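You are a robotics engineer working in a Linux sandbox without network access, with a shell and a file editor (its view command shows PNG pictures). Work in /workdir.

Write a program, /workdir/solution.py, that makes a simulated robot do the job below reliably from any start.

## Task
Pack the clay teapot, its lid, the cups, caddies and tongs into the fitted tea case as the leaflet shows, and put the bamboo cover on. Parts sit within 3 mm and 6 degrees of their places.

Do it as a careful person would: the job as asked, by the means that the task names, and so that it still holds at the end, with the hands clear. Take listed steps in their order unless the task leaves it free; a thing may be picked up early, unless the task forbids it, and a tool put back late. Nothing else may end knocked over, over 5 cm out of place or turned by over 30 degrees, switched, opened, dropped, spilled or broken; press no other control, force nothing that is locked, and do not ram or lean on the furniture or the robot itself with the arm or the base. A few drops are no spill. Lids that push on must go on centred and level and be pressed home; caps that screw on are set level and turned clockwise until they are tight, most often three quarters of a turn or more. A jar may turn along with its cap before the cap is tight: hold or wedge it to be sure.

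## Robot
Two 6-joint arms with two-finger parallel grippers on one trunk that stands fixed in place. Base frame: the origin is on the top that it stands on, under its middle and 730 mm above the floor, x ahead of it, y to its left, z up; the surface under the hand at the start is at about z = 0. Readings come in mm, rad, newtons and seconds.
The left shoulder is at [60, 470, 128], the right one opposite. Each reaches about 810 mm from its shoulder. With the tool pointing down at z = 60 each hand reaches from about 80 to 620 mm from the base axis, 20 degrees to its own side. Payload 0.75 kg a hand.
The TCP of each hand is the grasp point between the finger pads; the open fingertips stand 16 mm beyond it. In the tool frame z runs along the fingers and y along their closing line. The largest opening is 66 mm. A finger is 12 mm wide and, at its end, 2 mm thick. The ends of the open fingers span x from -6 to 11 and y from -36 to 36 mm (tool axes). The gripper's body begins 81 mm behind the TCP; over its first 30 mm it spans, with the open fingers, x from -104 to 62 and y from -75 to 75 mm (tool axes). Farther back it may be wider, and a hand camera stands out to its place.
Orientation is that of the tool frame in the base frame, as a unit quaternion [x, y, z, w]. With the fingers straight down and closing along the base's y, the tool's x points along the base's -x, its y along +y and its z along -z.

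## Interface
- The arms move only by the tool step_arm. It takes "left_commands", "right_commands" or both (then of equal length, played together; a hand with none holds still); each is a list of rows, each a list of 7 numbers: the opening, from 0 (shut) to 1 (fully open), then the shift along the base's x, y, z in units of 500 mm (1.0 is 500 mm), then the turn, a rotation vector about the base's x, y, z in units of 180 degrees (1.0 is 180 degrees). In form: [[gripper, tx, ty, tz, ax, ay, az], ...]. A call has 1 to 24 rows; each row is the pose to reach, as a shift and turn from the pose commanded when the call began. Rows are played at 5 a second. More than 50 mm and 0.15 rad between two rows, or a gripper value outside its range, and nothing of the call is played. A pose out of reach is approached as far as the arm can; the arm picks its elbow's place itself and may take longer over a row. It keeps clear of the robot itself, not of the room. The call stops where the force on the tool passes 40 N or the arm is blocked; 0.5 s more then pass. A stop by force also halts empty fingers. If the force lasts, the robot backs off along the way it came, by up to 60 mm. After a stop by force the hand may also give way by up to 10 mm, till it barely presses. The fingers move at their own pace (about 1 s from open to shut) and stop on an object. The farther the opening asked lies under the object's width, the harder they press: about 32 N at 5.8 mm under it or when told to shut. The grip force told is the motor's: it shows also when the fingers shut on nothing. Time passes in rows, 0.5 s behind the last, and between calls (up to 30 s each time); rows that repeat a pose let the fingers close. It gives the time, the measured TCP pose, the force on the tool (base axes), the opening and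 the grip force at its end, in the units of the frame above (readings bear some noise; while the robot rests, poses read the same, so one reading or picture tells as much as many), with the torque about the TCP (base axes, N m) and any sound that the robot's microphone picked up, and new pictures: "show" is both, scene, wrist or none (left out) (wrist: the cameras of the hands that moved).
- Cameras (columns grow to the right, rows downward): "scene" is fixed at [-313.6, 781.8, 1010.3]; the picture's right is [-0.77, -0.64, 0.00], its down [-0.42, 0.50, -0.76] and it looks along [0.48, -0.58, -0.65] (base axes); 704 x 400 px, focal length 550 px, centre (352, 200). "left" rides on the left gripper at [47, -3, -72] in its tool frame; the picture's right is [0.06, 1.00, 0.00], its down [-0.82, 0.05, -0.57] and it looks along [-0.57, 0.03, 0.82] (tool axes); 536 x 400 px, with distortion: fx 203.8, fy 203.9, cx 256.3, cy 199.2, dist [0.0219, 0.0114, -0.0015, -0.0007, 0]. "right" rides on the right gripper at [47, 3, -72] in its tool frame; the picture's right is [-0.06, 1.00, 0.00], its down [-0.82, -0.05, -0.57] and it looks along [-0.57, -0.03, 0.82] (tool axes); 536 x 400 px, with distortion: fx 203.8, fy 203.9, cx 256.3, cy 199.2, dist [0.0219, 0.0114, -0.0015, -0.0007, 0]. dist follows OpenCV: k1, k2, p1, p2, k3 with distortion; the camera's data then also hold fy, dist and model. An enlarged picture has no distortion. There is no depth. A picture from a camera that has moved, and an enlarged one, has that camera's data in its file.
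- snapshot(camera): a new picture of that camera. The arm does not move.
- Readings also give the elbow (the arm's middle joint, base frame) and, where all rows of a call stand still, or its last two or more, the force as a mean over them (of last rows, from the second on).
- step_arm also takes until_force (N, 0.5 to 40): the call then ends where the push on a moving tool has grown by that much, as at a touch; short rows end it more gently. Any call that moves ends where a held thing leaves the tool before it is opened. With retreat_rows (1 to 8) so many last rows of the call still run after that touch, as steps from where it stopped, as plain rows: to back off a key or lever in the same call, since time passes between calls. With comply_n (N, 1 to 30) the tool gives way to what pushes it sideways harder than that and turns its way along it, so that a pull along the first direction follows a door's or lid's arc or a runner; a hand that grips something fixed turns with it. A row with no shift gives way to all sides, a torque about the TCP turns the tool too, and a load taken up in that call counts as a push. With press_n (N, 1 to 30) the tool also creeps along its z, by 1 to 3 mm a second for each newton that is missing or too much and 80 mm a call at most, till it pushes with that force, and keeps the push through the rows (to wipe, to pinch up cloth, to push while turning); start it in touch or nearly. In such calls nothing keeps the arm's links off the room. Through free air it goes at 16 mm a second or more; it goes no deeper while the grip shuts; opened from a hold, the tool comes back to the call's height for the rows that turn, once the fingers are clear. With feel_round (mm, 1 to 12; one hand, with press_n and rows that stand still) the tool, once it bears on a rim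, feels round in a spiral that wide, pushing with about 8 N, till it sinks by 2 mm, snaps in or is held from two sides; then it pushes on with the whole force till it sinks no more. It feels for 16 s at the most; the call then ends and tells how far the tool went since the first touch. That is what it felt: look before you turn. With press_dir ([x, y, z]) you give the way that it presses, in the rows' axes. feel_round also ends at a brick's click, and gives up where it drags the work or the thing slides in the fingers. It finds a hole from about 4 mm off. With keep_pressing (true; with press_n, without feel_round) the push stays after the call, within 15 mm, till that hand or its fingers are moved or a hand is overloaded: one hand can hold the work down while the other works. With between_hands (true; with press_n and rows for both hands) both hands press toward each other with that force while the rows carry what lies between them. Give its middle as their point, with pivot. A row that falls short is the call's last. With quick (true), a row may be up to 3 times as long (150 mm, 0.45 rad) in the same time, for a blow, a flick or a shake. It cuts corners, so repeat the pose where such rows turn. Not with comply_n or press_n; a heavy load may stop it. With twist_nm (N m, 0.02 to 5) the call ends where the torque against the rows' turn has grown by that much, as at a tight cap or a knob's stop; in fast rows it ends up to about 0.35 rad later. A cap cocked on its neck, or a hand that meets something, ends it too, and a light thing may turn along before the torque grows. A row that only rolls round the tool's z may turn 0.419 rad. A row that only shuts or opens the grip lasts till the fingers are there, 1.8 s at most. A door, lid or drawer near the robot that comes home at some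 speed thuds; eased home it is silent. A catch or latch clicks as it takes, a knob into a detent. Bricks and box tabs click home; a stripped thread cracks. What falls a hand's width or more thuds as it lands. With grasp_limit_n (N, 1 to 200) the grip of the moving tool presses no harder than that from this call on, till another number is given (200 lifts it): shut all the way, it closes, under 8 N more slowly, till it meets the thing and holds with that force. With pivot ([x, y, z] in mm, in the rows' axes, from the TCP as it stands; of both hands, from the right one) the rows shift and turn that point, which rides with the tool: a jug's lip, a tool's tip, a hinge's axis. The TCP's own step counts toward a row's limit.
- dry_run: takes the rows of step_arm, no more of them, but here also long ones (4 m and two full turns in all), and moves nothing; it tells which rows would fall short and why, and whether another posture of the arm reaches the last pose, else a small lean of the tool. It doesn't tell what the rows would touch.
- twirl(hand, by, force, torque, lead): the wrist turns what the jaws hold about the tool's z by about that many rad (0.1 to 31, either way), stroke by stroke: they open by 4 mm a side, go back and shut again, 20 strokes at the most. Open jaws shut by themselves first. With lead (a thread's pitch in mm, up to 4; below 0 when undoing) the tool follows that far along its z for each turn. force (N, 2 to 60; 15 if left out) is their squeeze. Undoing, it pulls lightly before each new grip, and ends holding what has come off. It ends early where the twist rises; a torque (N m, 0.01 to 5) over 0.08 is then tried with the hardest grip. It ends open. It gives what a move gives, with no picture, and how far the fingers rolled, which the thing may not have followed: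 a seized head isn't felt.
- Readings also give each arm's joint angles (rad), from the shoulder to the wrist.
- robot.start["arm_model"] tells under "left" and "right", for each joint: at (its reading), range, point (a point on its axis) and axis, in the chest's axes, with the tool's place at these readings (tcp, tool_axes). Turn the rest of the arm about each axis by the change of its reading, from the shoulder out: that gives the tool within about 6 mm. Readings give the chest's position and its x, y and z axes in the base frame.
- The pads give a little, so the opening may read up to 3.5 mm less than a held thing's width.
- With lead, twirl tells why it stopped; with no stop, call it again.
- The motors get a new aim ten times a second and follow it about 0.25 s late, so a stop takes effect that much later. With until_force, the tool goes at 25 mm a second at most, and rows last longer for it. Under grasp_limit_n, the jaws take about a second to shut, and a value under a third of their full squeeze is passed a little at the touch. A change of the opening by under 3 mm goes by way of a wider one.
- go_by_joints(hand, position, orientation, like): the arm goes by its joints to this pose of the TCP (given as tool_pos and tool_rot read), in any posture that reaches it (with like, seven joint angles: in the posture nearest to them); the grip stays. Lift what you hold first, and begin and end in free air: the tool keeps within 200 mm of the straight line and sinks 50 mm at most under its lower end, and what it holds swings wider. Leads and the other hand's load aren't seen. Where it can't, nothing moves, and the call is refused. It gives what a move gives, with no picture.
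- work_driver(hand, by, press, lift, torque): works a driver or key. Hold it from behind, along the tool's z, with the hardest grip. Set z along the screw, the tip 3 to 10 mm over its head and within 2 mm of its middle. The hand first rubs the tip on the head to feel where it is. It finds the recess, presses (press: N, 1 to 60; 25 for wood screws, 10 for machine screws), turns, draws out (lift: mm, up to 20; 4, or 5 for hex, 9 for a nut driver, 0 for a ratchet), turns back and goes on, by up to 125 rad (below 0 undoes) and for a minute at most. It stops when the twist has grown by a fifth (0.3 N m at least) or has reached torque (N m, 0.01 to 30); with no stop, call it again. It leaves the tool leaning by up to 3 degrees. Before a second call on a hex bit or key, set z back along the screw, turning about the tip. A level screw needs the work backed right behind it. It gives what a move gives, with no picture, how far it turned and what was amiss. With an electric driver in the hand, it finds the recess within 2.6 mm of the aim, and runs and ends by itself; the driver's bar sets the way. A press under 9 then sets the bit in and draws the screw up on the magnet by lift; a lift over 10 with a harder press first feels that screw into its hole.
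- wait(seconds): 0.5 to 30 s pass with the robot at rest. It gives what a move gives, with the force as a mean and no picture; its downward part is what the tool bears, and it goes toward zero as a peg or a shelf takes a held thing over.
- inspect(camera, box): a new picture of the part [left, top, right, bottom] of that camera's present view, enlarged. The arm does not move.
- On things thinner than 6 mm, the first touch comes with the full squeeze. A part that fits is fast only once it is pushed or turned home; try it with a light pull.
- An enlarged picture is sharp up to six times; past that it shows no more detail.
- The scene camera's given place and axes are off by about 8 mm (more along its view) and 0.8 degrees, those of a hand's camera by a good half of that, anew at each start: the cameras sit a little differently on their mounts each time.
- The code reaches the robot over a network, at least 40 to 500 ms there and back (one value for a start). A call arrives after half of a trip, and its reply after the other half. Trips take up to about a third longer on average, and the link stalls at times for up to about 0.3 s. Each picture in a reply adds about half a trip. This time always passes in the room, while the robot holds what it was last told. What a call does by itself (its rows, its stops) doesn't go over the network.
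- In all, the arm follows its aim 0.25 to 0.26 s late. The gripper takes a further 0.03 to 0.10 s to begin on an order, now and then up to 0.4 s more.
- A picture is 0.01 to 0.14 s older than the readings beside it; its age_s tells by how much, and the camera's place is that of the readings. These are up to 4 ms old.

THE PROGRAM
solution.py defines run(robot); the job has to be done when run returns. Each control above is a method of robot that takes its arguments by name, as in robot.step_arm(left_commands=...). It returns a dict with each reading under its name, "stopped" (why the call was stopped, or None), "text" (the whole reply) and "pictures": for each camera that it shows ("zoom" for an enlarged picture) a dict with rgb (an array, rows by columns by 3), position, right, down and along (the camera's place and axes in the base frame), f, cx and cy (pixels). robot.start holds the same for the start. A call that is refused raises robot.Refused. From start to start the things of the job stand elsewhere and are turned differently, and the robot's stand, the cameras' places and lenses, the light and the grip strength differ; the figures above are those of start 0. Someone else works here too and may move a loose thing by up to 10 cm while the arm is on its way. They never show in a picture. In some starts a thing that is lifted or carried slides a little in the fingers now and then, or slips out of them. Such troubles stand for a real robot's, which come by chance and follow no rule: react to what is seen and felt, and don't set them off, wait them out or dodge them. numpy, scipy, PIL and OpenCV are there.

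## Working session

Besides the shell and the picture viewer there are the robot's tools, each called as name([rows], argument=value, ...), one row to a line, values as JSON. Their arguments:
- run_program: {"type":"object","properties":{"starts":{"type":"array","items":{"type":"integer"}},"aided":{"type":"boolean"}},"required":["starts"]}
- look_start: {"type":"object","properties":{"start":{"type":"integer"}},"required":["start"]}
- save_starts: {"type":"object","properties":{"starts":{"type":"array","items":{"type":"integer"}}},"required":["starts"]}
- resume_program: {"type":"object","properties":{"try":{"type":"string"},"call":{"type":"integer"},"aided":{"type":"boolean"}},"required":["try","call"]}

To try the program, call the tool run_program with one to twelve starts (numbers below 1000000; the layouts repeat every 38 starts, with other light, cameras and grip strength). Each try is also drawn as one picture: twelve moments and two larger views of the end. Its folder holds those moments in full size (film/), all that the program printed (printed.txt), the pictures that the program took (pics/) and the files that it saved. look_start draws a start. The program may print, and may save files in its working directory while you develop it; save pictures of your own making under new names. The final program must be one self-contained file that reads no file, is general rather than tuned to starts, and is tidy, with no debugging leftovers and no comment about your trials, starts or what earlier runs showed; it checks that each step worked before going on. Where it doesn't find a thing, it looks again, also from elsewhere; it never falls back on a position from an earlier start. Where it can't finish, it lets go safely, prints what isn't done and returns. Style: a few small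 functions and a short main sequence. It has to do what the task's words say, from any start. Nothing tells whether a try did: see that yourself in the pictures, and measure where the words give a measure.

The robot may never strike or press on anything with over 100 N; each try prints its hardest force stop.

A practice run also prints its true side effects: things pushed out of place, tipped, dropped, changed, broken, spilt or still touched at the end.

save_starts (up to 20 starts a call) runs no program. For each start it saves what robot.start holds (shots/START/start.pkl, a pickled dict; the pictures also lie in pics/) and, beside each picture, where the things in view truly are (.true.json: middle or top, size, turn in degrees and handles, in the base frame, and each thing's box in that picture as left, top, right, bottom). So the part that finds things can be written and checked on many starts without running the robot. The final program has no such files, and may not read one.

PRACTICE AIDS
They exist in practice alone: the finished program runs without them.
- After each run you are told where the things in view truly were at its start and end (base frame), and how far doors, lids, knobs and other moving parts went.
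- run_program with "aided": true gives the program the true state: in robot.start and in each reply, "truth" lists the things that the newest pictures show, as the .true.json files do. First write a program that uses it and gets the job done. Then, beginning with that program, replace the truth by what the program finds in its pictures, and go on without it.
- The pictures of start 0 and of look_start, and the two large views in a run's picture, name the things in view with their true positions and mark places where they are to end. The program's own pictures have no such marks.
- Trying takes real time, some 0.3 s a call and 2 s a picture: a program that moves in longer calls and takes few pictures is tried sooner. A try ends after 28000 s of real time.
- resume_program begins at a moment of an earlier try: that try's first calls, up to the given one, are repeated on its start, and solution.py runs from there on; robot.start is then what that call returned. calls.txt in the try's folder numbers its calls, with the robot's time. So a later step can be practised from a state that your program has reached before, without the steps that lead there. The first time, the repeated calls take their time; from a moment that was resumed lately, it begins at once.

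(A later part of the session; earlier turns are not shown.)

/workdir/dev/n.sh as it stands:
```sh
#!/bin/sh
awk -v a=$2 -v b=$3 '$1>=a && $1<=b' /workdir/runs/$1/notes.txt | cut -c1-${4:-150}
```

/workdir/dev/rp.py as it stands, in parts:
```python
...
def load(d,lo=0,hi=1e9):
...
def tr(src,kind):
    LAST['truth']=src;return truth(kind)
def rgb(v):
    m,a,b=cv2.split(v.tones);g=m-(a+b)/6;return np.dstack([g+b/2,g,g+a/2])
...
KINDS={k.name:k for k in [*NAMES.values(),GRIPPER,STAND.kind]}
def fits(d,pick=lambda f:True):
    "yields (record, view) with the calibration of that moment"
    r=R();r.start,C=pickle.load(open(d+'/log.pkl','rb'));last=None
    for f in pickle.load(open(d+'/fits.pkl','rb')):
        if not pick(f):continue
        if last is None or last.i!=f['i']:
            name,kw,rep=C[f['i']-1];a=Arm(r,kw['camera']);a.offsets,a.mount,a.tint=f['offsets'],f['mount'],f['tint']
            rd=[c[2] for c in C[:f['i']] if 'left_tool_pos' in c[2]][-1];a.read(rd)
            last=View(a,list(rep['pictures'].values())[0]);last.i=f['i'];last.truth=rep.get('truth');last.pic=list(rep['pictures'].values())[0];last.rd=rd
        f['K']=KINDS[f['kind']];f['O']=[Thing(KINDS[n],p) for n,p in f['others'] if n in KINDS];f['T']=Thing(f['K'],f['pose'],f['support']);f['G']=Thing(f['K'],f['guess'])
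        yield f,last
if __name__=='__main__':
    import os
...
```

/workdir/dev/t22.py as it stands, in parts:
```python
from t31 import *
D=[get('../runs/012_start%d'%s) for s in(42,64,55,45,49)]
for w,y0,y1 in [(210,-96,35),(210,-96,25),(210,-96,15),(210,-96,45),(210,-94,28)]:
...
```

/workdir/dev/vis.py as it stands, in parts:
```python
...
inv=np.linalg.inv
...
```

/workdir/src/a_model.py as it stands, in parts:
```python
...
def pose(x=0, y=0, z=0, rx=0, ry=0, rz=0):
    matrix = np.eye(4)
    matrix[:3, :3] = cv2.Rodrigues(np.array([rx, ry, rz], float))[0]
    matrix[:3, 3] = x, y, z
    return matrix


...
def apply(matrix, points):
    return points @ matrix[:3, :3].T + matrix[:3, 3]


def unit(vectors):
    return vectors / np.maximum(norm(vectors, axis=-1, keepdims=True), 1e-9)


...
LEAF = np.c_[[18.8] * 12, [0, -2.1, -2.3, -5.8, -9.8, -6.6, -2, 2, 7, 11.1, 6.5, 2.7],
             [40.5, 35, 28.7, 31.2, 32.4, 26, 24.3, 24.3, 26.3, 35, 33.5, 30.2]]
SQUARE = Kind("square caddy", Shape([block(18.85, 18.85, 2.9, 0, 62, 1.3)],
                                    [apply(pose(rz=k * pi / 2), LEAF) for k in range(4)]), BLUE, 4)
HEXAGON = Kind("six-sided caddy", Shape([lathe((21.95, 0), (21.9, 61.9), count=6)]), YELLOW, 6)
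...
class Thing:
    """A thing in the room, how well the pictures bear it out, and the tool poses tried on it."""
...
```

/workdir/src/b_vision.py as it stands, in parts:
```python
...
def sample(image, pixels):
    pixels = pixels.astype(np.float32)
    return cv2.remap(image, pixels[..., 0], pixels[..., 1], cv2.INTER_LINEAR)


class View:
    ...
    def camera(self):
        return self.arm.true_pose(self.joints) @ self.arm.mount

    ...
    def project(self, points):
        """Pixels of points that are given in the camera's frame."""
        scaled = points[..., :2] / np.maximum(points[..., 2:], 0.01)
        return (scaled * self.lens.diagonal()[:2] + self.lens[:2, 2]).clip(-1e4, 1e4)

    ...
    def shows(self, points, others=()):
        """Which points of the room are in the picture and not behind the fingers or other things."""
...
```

```bash
cd /workdir; dev/n.sh 013_start70 436 520 170; dev/n.sh 013_start7 420 450 150 | grep -v glide;  dev/n.sh 013_start94 304 340 150 | grep -v glide; dev/n.sh 013_start97 260 300 150 | grep -v glide
```

```text
440 SECOND square caddy 0.53 -> 0.71 3 (-0.2 -0.3 -0.1 | 0.1 -0.1 -0.2)
441 PLAN six-sided caddy right lean -10.00 [ 1.54 -0.37  2.56 -0.14  0.81  0.72] [ 1.33  0.27  1.76 -0.13  0.97  0.74]
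444  see six-sided caddy 0.83 (-0.9 1.0 -0.1 | -0.1 0.1 1.2)
445   glide take 98.12 (-0.0 1.5 -1.8 | -0.3 -0.3 -0.2) [-1.6, -0.1, 5.4]
446  see six-sided caddy 0.82 (0.0 -0.2 0.1 | 0.0 0.1 -0.1)
447   glide take 68.69 (-0.8 0.8 -0.0 | 0.1 0.0 -0.2) [-1.6, 0.0, 6.8]
448  see six-sided caddy 0.83 (-0.5 -0.3 -0.1 | -0.1 -0.0 0.6)
449   glide take 58.75 (-1.9 -0.8 1.6 | -0.2 -0.1 0.1) [-1.8, 0.6, 6.4]
450   shut 37.10
451   glide take 96.36 (-2.8 -0.1 -6.0 | -0.7 -0.8 0.6) [0.7, 2.4, -9.9]
453 REPLY step_arm stopped in row 10 (right hand): the held thing left the tool; the commanded pose is now the measured one ["right joints allow a turn about the tool's z
453 TROUBLE the fingers do not hold it ['insert', 'travel', 'follow', 'play']
455   glide back_off 184.82 (-0.5 -0.7 -16.4 | -1.3 -1.7 0.0) [0.6, 0.9, -6.4]
465 FOUND six-sided caddy 0.97 [ 165. -152.   16.] tilt 91 TRUE [ 161. -152.   19.] 90
465 PLAN six-sided caddy
465 PLAN six-sided caddy
465 PLAN six-sided caddy
465 PLAN six-sided caddy
465 PLAN six-sided caddy
465 PLAN six-sided caddy
465 PLAN six-sided caddy
465 PLAN six-sided caddy
465 PLAN six-sided caddy
465 PLAN six-sided caddy
465 PLAN six-sided caddy
465 PLAN six-sided caddy
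465 PLAN six-sided caddy
465 PLAN six-sided caddy
465 PLAN six-sided caddy
465 PLAN six-sided caddy
465 PLAN six-sided caddy
465 PLAN six-sided caddy
465 PLAN six-sided caddy
465 PLAN six-sided caddy
465 PLAN six-sided caddy
465 PLAN six-sided caddy
465 PLAN six-sided caddy
465 PLAN six-sided caddy
465 PLAN six-sided caddy
465 PLAN six-sided caddy
465 PLAN six-sided caddy
465 PLAN six-sided caddy
465 PLAN six-sided caddy
465 PLAN six-sided caddy
465 PLAN six-sided caddy
465 PLAN six-sided caddy
465 PLAN six-sided caddy
465 PLAN six-sided caddy
465 PLAN six-sided caddy
465 PLAN six-sided caddy
465 PLAN six-sided caddy
465 PLAN six-sided caddy
465 PLAN six-sided caddy
465 PLAN six-sided caddy
465 PLAN six-sided caddy
465 PLAN six-sided caddy
465 PLAN six-sided caddy
465 PLAN six-sided caddy
466 PLAN six-sided caddy left lean 60.00 [-1.46  0.69  1.32  0.29  0.61  0.06] [-1.01  0.43  2.02  3.1   0.38  0.19]
467 PLAN six-sided caddy right lean -20.00 [ 1.03  0.55  1.37 -0.11  0.88  0.3 ] [ 1.38  0.21  1.9  -0.32  0.8   0.93]
473  see six-sided caddy 0.93 (-1.7 1.0 -4.6 | -0.8 -0.3 0.6)
474   glide take 64.42 (1.8 0.6 2.6 | -0.2 0.3 0.2) [-2.5, 14.8, -1.0]
475  see six-sided caddy 0.82 (-0.1 0.2 0.9 | 0.1 -0.0 -0.0)
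476   glide take 39.03 (-0.7 -0.0 2.6 | -0.0 0.2 -0.0) [-2.8, 15.2, 1.4]
477  see six-sided caddy 0.78 (-0.3 0.3 0.8 | -0.3 -0.3 1.2)
478   glide take 31.34 (-0.2 0.1 0.6 | -0.0 -0.2 0.1) [-3.5, 14.8, 1.1]
479   shut 40.30
480   glide take 71.79 (9.0 -3.0 12.3 | 0.5 1.6 0.1) [0.5, 1.1, -8.1]
485  see six-sided caddy 0.86 (-4.1 -1.5 -0.1 | -1.9 4.8 -9.9)
486   glide lower 79.42 (-3.6 -1.6 2.0 | -0.1 -0.4 0.0) [7.9, -7.3, -5.7]
487   glide lower 76.56 (-1.9 0.6 0.3 | 0.1 0.1 0.1) [5.6, -7.7, -5.9]
488   glide lower 73.69 (2.4 2.2 0.5 | -0.1 0.5 -0.0) [-5.9, 9.1, 2.9]
489   glide lower 70.83 (1.9 1.0 0.2 | 0.0 0.3 0.4) [-6.0, 7.1, 4.0]
490   glide lower 67.97 (0.9 -1.0 0.6 | 0.2 0.2 -0.1) [0.8, -1.7, 3.4]
491   glide lower 65.11 (-0.9 -0.6 0.0 | 0.3 0.3 -0.1) [0.4, -2.7, 4.7]
492   glide lower 62.24 (0.6 -1.3 0.3 | 0.2 0.2 0.2) [-5.8, 8.9, 3.6]
493   glide lower 59.38 (-0.6 -0.6 -0.3 | 0.3 0.1 -0.1) [3.2, -1.4, 4.7]
494   glide lower 56.52 (-0.6 0.3 -0.0 | 0.1 -0.1 0.0) [-5.0, 7.6, 3.2]
495   glide lower 53.65 (2.1 -0.7 -0.5 | 0.2 0.4 -0.1) [-2.7, 1.9, 4.7]
496   glide lower 50.79 (0.4 -0.6 -0.2 | 0.2 0.1 -0.2) [0.3, -2.3, 4.0]
497   glide lower 47.93 (-0.3 -0.6 -0.7 | 0.2 0.0 -0.3) [1.8, -2.2, 4.7]
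499   glide release 78.14 (1.3 1.5 -0.7 | 0.1 -0.1 0.4) [4.6, -9.5, -5.6]
501 PLAN six-sided caddy right lean -20.00 [ 1.06  0.56  1.35 -0.18  0.92  0.53] [ 1.38  0.21  1.9  -0.32  0.8   0.93]
507  see six-sided caddy 1.00 (-1.0 0.5 -1.6 | 0.3 -0.1 -1.1)
508   glide take 96.04 (2.7 1.1 0.1 | 0.1 0.1 0.2) [0.6, 2.1, 5.4]
509  see six-sided caddy 0.96 (-0.2 0.2 0.1 | 0.2 -0.0 -0.1)
510   glide take 67.98 (0.9 -1.7 1.0 | 0.2 0.2 0.1) [-7.3, -13.1, 0.8]
511  see six-sided caddy 0.97 (-0.1 -0.1 -0.2 | 0.0 -0.0 0.1)
512   glide take 58.40 (1.0 -0.7 1.8 | 0.3 0.2 0.1) [-8.0, -12.0, 0.3]
513   shut 37.10
514   glide take 96.95 (2.8 -0.6 6.2 | 0.2 0.6 0.1) [0.6, 0.7, -7.5]
517  see six-sided caddy 0.93 (-0.3 0.7 0.2 | 0.4 -0.0 -0.3) miss (-1.2 0.4 53.6 | 0.5 0.1 -0.1) TRUE(-0.8 -1.6 53.0 tilt 180)
517  see case 0.80 (-1.1 0.1 0.6 | 0.1 0.1 -0.0)
518   glide insert 113.67 (1.4 -0.2 0.5 | -0.1 -0.0 0.0) [0.0, 1.3, 4.2]
519  see six-sided caddy 0.95 (-0.0 -0.0 -0.0 | -0.1 -0.1 0.0) miss (-0.4 -1.0 44.0 | -0.1 -0.0 0.0) TRUE(-0.8 -1.6 45.0 tilt 180)
519  see case 0.78 (0.2 0.0 0.2 | 0.1 0.1 -0.0)
520   glide insert 97.95 (0.3 -0.1 1.3 | -0.1 0.2 -0.2) [-0.4, 1.4, 5.4]
420 PLAN six-sided caddy right lean -10.00 [ 0.74  0.05  2.12 -0.12  0.82  0.55] [ 1.14  0.12  1.98 -0.11  0.9   0.61]
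423  see six-sided caddy 0.85 (-1.1 1.8 -0.1 | 0.1 0.1 -0.5)
425  see six-sided caddy 0.86 (0.1 0.6 0.5 | 0.1 0.1 -0.2)
427  see six-sided caddy 0.85 (-0.0 -0.2 0.2 | -0.0 0.1 0.3)
429   shut 37.10
430 REPLY step_arm stopped in row 4 (right hand): the held thing left the tool; the commanded pose is now the measured one ["right joints allow a turn
442 FOUND six-sided caddy 0.81 [ 329. -244.   27.] tilt 1 TRUE [ 332. -241.   31.] 0
443 PLAN six-sided caddy right lean -10.00 [ 0.76  0.05  2.14 -0.16  0.8   0.61] [ 1.14  0.12  1.98 -0.11  0.9   0.61]
446  see six-sided caddy 0.62 (0.1 -0.6 2.1 | 0.1 0.5 -0.6)
448  see six-sided caddy 0.80 (-1.4 0.5 1.5 | 0.4 0.5 0.2)
450  see six-sided caddy 0.82 (0.2 0.2 -0.0 | 0.2 0.3 0.6)
305  see cup 0.79 (-0.3 -0.5 0.1 | -0.1 0.0 0.4)
307   shut 53.60
308 REPLY step_arm stopped in row 4 (right hand): the held thing left the tool; the commanded pose is now the measured one ["right joints allow a turn
320 FOUND cup 0.36 [ 126. -178.   30.] tilt 149 TRUE [ 135. -176.   20.] 72
260  see cup 0.68 (-0.3 -1.0 0.2 | 0.0 0.1 -1.3)
262  see cup 0.78 (0.4 -0.3 0.0 | 0.1 -0.1 0.1)
264   shut 53.40
267 REPLY step_arm stopped in row 11 (right hand): the held thing left the tool; the commanded pose is now the measured one ["right joints allow a tur
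267 TROUBLE the fingers do not hold it ['insert', 'travel', 'follow', 'play']
279 FOUND cup 0.67 [395. -68.  20.] tilt 72 TRUE [395. -75.  20.] 72
280 PLAN cup left lean 20.00 [-0.74  0.9   1.06 -1.05  1.09  1.23] [-0.9   0.48  1.48 -0.33  1.   -2.07]
286  see cup 0.66 (-3.6 0.8 -1.8 | 0.3 2.0 -0.1)
288  see cup 0.67 (-0.6 0.1 0.2 | -1.0 2.4 0.2)
290  see cup 0.65 (2.6 -2.5 -0.1 | -3.5 -4.8 1.2)
292   shut 52.80
297  see cup 0.92 (0.6 0.2 0.4 | 0.7 0.4 -0.0) miss (0.8 -0.2 46.1 | 0.0 0.3 -0.0) TRUE(0.8 0.7 46.0 tilt 4)
297  see case 0.75 (-0.2 -0.7 0.6 | -0.3 0.0 -0.0)
299  see cup 0.91 (-0.2 0.4 0.1 | 0.6 0.3 -0.2) miss (-0.8 1.0 45.3 | 0.7 0.2 -0.5) TRUE(-0.6 0.7 46.0 tilt 3)
299  see case 0.75 (0.3 0.3 0.6 | -0.2 -0.0 -0.0)
```

```bash
cd /workdir/dev; cat > t33.py <<'EOF'
from rp import *
# crops round a kind in given calls:  run kindname calls...
def crop(v,P,k=4,w=110):
    c=v.project(apply(inv(v.camera),P)).astype(int);im=cv2.copyMakeBorder(cv2.convertScaleAbs(rgb(v),alpha=1.3),w,w,w,w,0)
    x,y=np.clip(c,0,[535,399])+w;im=cv2.resize(im[y-w//2:y+w//2,x-w//2:x+w//2],(330,330),interpolation=cv2.INTER_CUBIC);cv2.putText(im,str(v.i),(4,16),0,.5,(0,255,255),1);return im
if __name__=='__main__':
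    d='../runs/'+sys.argv[1];K=KINDS[sys.argv[2]];w=int(sys.argv[3]);I=list(map(int,sys.argv[4:]))
    p,V,C=load(d,min(I),max(I));F=pickle.load(open(d+'/fits.pkl','rb'));ims=[]
    for f in F:
        a=[a for a in p.arms if a.side==C[f['i']-1][1]['camera']][0];a.offsets,a.mount,a.tint=f['offsets'],f['mount'],f['tint']
    print([v.i for v in V])
    for v in V:
        if v.i in I:ims.append(crop(v,min(tr(v.truth,K),key=lambda t:norm(t.centre-v.camera[:3,3])).centre,w=w))
    ims+=[ims[0]*0]*(-len(ims)%4)
    cv2.imwrite('a.png',np.vstack([np.hstack(ims[k:k+4]) for k in range(0,len(ims),4)]))
EOF
python3 t33.py 013_start70 "six-sided caddy" 130 444 448 458 461 464 473 475 477 485 507 511 517
```

```text
[444, 446, 448, 459, 462, 465, 473, 475, 477, 485, 507, 509, 511, 517]
```

View /workdir/dev/a.png

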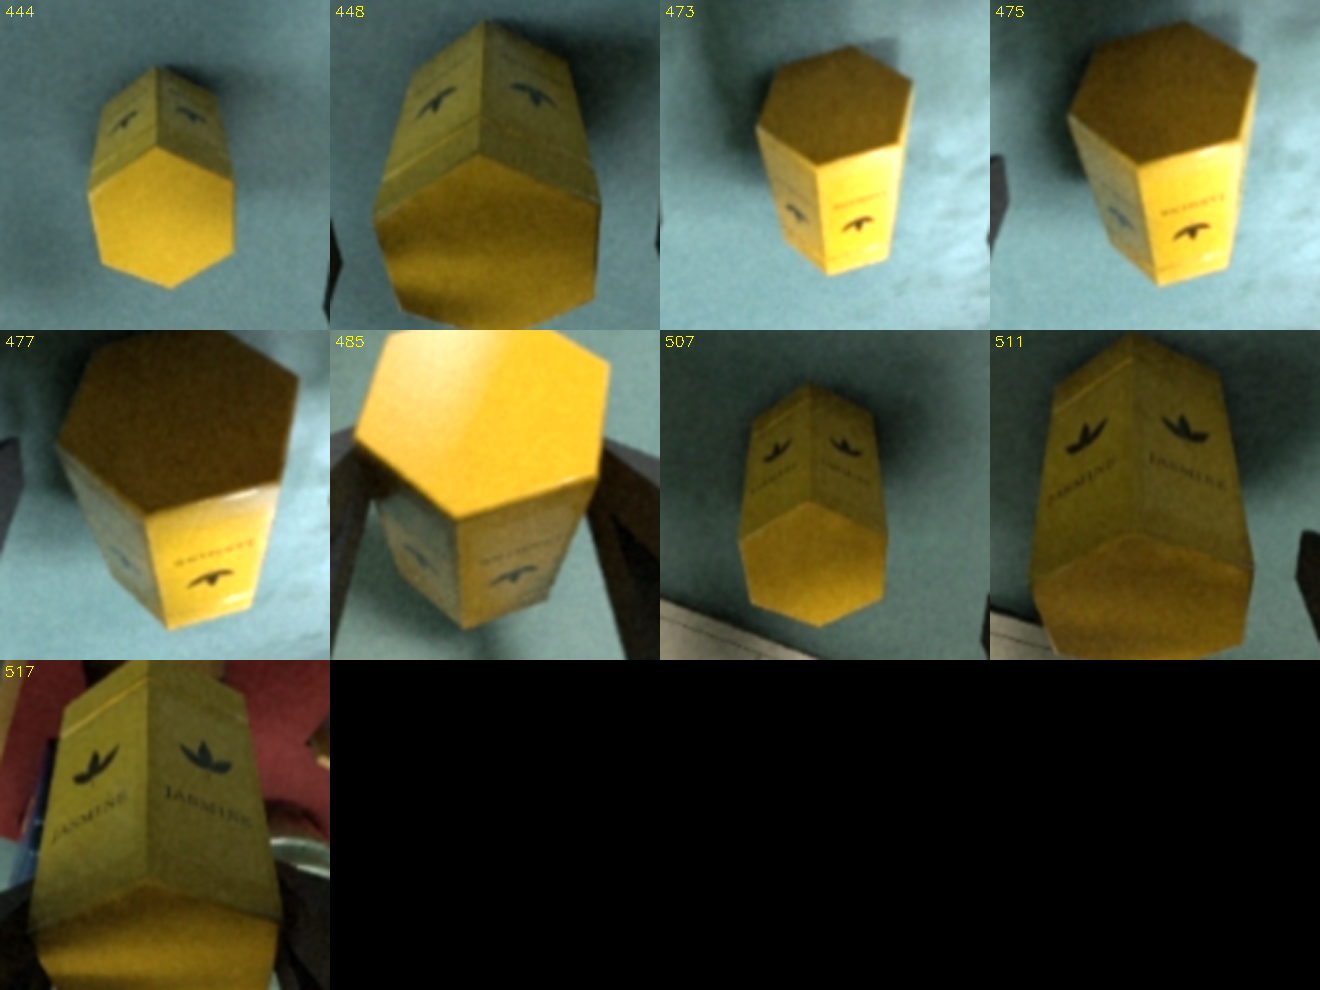

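```bash
cd /workdir/dev; cat > t34.py <<'EOF'
from rp import *
out=[]
for K,n in((SQUARE,4),(HEXAGON,6)):
    acc=0;W=0;ims=[]
    for d in sorted(glob.glob('../runs/013*'))[:6]:
        for f,v in fits(d,lambda f:f['kind']==K.name and f['support']>.6 and 'take' in f['by']):
            for k in range(n):
                F=f['pose']@pose(rz=2*pi*k/n+(pi/6 if n==6 else 0));eye=apply(inv(F),v.camera[:3,3])-[19,0,31];c=unit(eye)[0]
                if c<.3:continue
                z,y=np.mgrid[62:0:-.125,-19:19:.125];P=np.dstack([y*0+18.9,y,z])
                t=sample(v.tones[...,0],v.project(apply(inv(v.camera)@F,P)));t=t/np.median(t[:,80:-80]);w=(c/norm(eye))**4
                acc=acc+w*t;W+=w
    im=cv2.cvtColor(np.uint8(np.clip(acc/W*(80 if n==4 else 190),0,255)),8)
    for z in range(0,62,10):cv2.putText(im,'%d-'%z,(0,int((62-z)*8)+4),0,.4,(0,0,255))
    im2=im.copy();cv2.polylines(im2,[np.int32(np.c_[(LEAF[:,1]+19)*8,(62-LEAF[:,2])*8])],True,(0,255,0))
    out+=[im,im2]
cv2.imwrite('a.png',np.hstack(out))
EOF
python3 t34.py
```

```text
(no output)
```

View /workdir/dev/a.png

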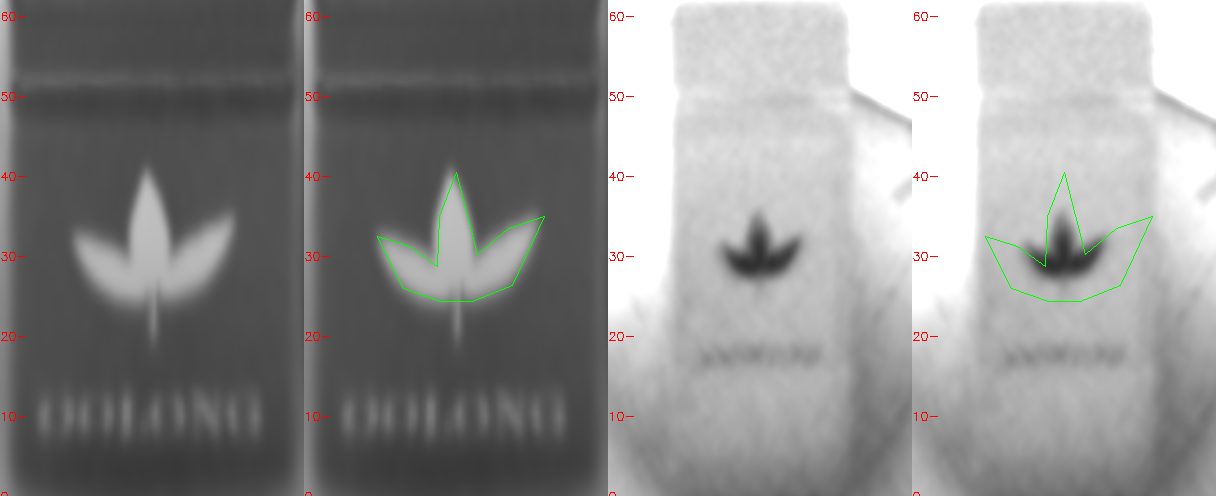

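```bash
cd /workdir/dev; cat > t35.py <<'EOF'
from rp import *
import collections
def uprightness(view, thing, mode):
    kind=thing.kind;scale,text={SQUARE:(1,10.5),HEXAGON:(.52,17.5)}[kind]
    z,y=np.mgrid[2:60.1:.5,-17*scale:17*scale:.5];face=np.dstack([y*0+18.9,y,z])
    label=np.zeros(z.shape,np.float32)
    if mode:label[(abs(z-text)<3*scale)&(abs(y)<14*scale)]=.3
    cv2.fillPoly(label,[np.int32((2*((LEAF[:,1:]-[0,30.3])*scale+[17*scale,28.3])).round())],1)
    label=cv2.GaussianBlur(label,(0,0),1.5)[6:-6,4:-4]
    tot=0;sc=[]
    for k in range(kind.symmetry):
        F=thing.pose@pose(rz=2*pi*k/kind.symmetry+pi/2);eye=apply(inv(F),view.camera[:3,3])-[19,0,31];c=unit(eye)[0]
        if c<.15 or not view.shows(apply(F,np.array([[19,0,31.]])))[0]:continue
        t=sample(view.tones[...,0],view.project(apply(inv(view.camera)@F,face)))*(1 if kind is SQUARE else -1)
        a,b=(cv2.matchTemplate(t,l,cv2.TM_CCOEFF_NORMED).max() for l in(label,label[::-1,::-1].copy()))
        tot+=a**3-b**3
    return tot
S=collections.defaultdict(list);rng=np.random.default_rng(0)
for d in sorted(glob.glob('../runs/013*')):
    n=collections.Counter()
    for f,v in fits(d,lambda f:'caddy' in f['kind'] and 'take' in f['by']):
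        T=Thing(f['K'],f['pose']@pose(*rng.normal(size=3)*.5,*rng.normal(size=3)*.02));u=[uprightness(v,T,m) for m in(0,1)]
        if d.endswith('70') and v.i>460:print(v.i,np.round(u,2))
        else:S[f['kind'],n[f['kind']]%3].append(u)
        n[f['kind']]+=1
for k,v in S.items():print(k,np.percentile(v,[0,20,50,100],axis=0).T.round(2).tolist())
EOF
python3 t35.py
```

```text
473 [-0.22 -0.5 ]
475 [0.09 0.01]
477 [-0.11 -0.15]
507 [0.09 0.18]
509 [-0.08 -0.04]
511 [0.19 0.18]
('square caddy', 0) [[-0.02, 0.18, 0.23, 0.53], [-0.02, 0.16, 0.23, 0.56]]
('square caddy', 1) [[-0.0, 0.29, 0.33, 0.52], [-0.02, 0.24, 0.43, 0.5]]
('square caddy', 2) [[0.03, 0.25, 0.39, 0.57], [0.09, 0.25, 0.47, 0.6]]
('six-sided caddy', 0) [[-0.14, -0.0, 0.09, 0.31], [-0.05, 0.04, 0.17, 0.59]]
('six-sided caddy', 1) [[-0.0, 0.04, 0.14, 0.32], [-0.0, 0.06, 0.21, 0.56]]
('six-sided caddy', 2) [[-0.16, -0.0, 0.16, 0.37], [-0.03, -0.02, 0.14, 0.73]]
```

```bash
cd /workdir/dev; cat > t35.py <<'EOF'
from rp import *
import collections
IM=[]
def uprightness(view, thing, mode):
    kind=thing.kind;scale,text={SQUARE:(1,10.5),HEXAGON:(.52,17.5)}[kind]
    z,y=np.mgrid[-20:20.1:.5,-16:16.1:.5];face=np.dstack([y*0+18.9,y*scale,31+z*scale])
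    label=cv2.fillPoly(np.zeros((49,53),np.float32),[np.int32((2*(LEAF[:,1:]-[-13,19])).round())],1)
    label=cv2.GaussianBlur(label,(0,0),1+2*mode)
    tot=0;sc=[]
    for k in range(kind.symmetry):
        F=thing.pose@pose(rz=2*pi*k/kind.symmetry+pi/2);eye=apply(inv(F),view.camera[:3,3])-[19,0,31];c=unit(eye)[0]
        if c<.15 or not view.shows(apply(F,np.array([[19,0,31.]])))[0]:continue
        t=sample(view.tones[...,0],view.project(apply(inv(view.camera)@F,face)))*(1 if kind is SQUARE else -1)
        a,b=(cv2.matchTemplate(t,l,cv2.TM_CCOEFF_NORMED).max() for l in(label,label[::-1,::-1].copy()))
        tot+=a**2-b**2
        if mode and kind is HEXAGON:
            im=cv2.resize(cv2.normalize(t,None,0,255,cv2.NORM_MINMAX),None,fx=1.3,fy=1.3);cv2.putText(im,'%d %d %d'%(100*a,100*b,100*c),(0,12),0,.4,0);IM.append(im)
    return tot
S=collections.defaultdict(list);rng=np.random.default_rng(0)
for d in sorted(glob.glob('../runs/013*')):
    n=collections.Counter()
    for f,v in fits(d,lambda f:'caddy' in f['kind'] and 'take' in f['by']):
        T=Thing(f['K'],f['pose']@pose(*rng.normal(size=3)*.3,*rng.normal(size=3)*.01));u=[uprightness(v,T,m) for m in(0,1)]
        if d.endswith('70') and v.i>460:print(v.i,np.round(u,2))
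        else:S[f['kind'],n[f['kind']]%3].append(u)
        n[f['kind']]+=1
for k,v in S.items():print(k,np.percentile(v,[0,20,50,100],axis=0).T.round(2).tolist())
cv2.imwrite('a.png',np.vstack([np.hstack(IM[k:k+12]) for k in range(0,48,12)]))
EOF
python3 t35.py
```

```text
473 [-0.39 -0.33]
475 [-0.34 -0.25]
477 [-0.43 -0.39]
507 [-0.63 -0.51]
509 [-0.7  -0.55]
511 [-0.71 -0.49]
('square caddy', 0) [[0.27, 0.32, 0.35, 0.46], [0.19, 0.21, 0.25, 0.32]]
('square caddy', 1) [[0.26, 0.37, 0.41, 0.49], [0.17, 0.27, 0.29, 0.35]]
('square caddy', 2) [[0.32, 0.41, 0.45, 0.52], [0.19, 0.29, 0.3, 0.35]]
('six-sided caddy', 0) [[0.14, 0.18, 0.27, 0.64], [0.13, 0.16, 0.21, 0.49]]
('six-sided caddy', 1) [[0.12, 0.25, 0.4, 0.74], [0.11, 0.2, 0.3, 0.55]]
('six-sided caddy', 2) [[0.21, 0.38, 0.59, 0.85], [0.15, 0.3, 0.44, 0.61]][ WARN:0@6.355] global loadsave.cpp:1063 imwrite_ Unsupported depth image for selected encoder is fallbacked to CV_8U.
```

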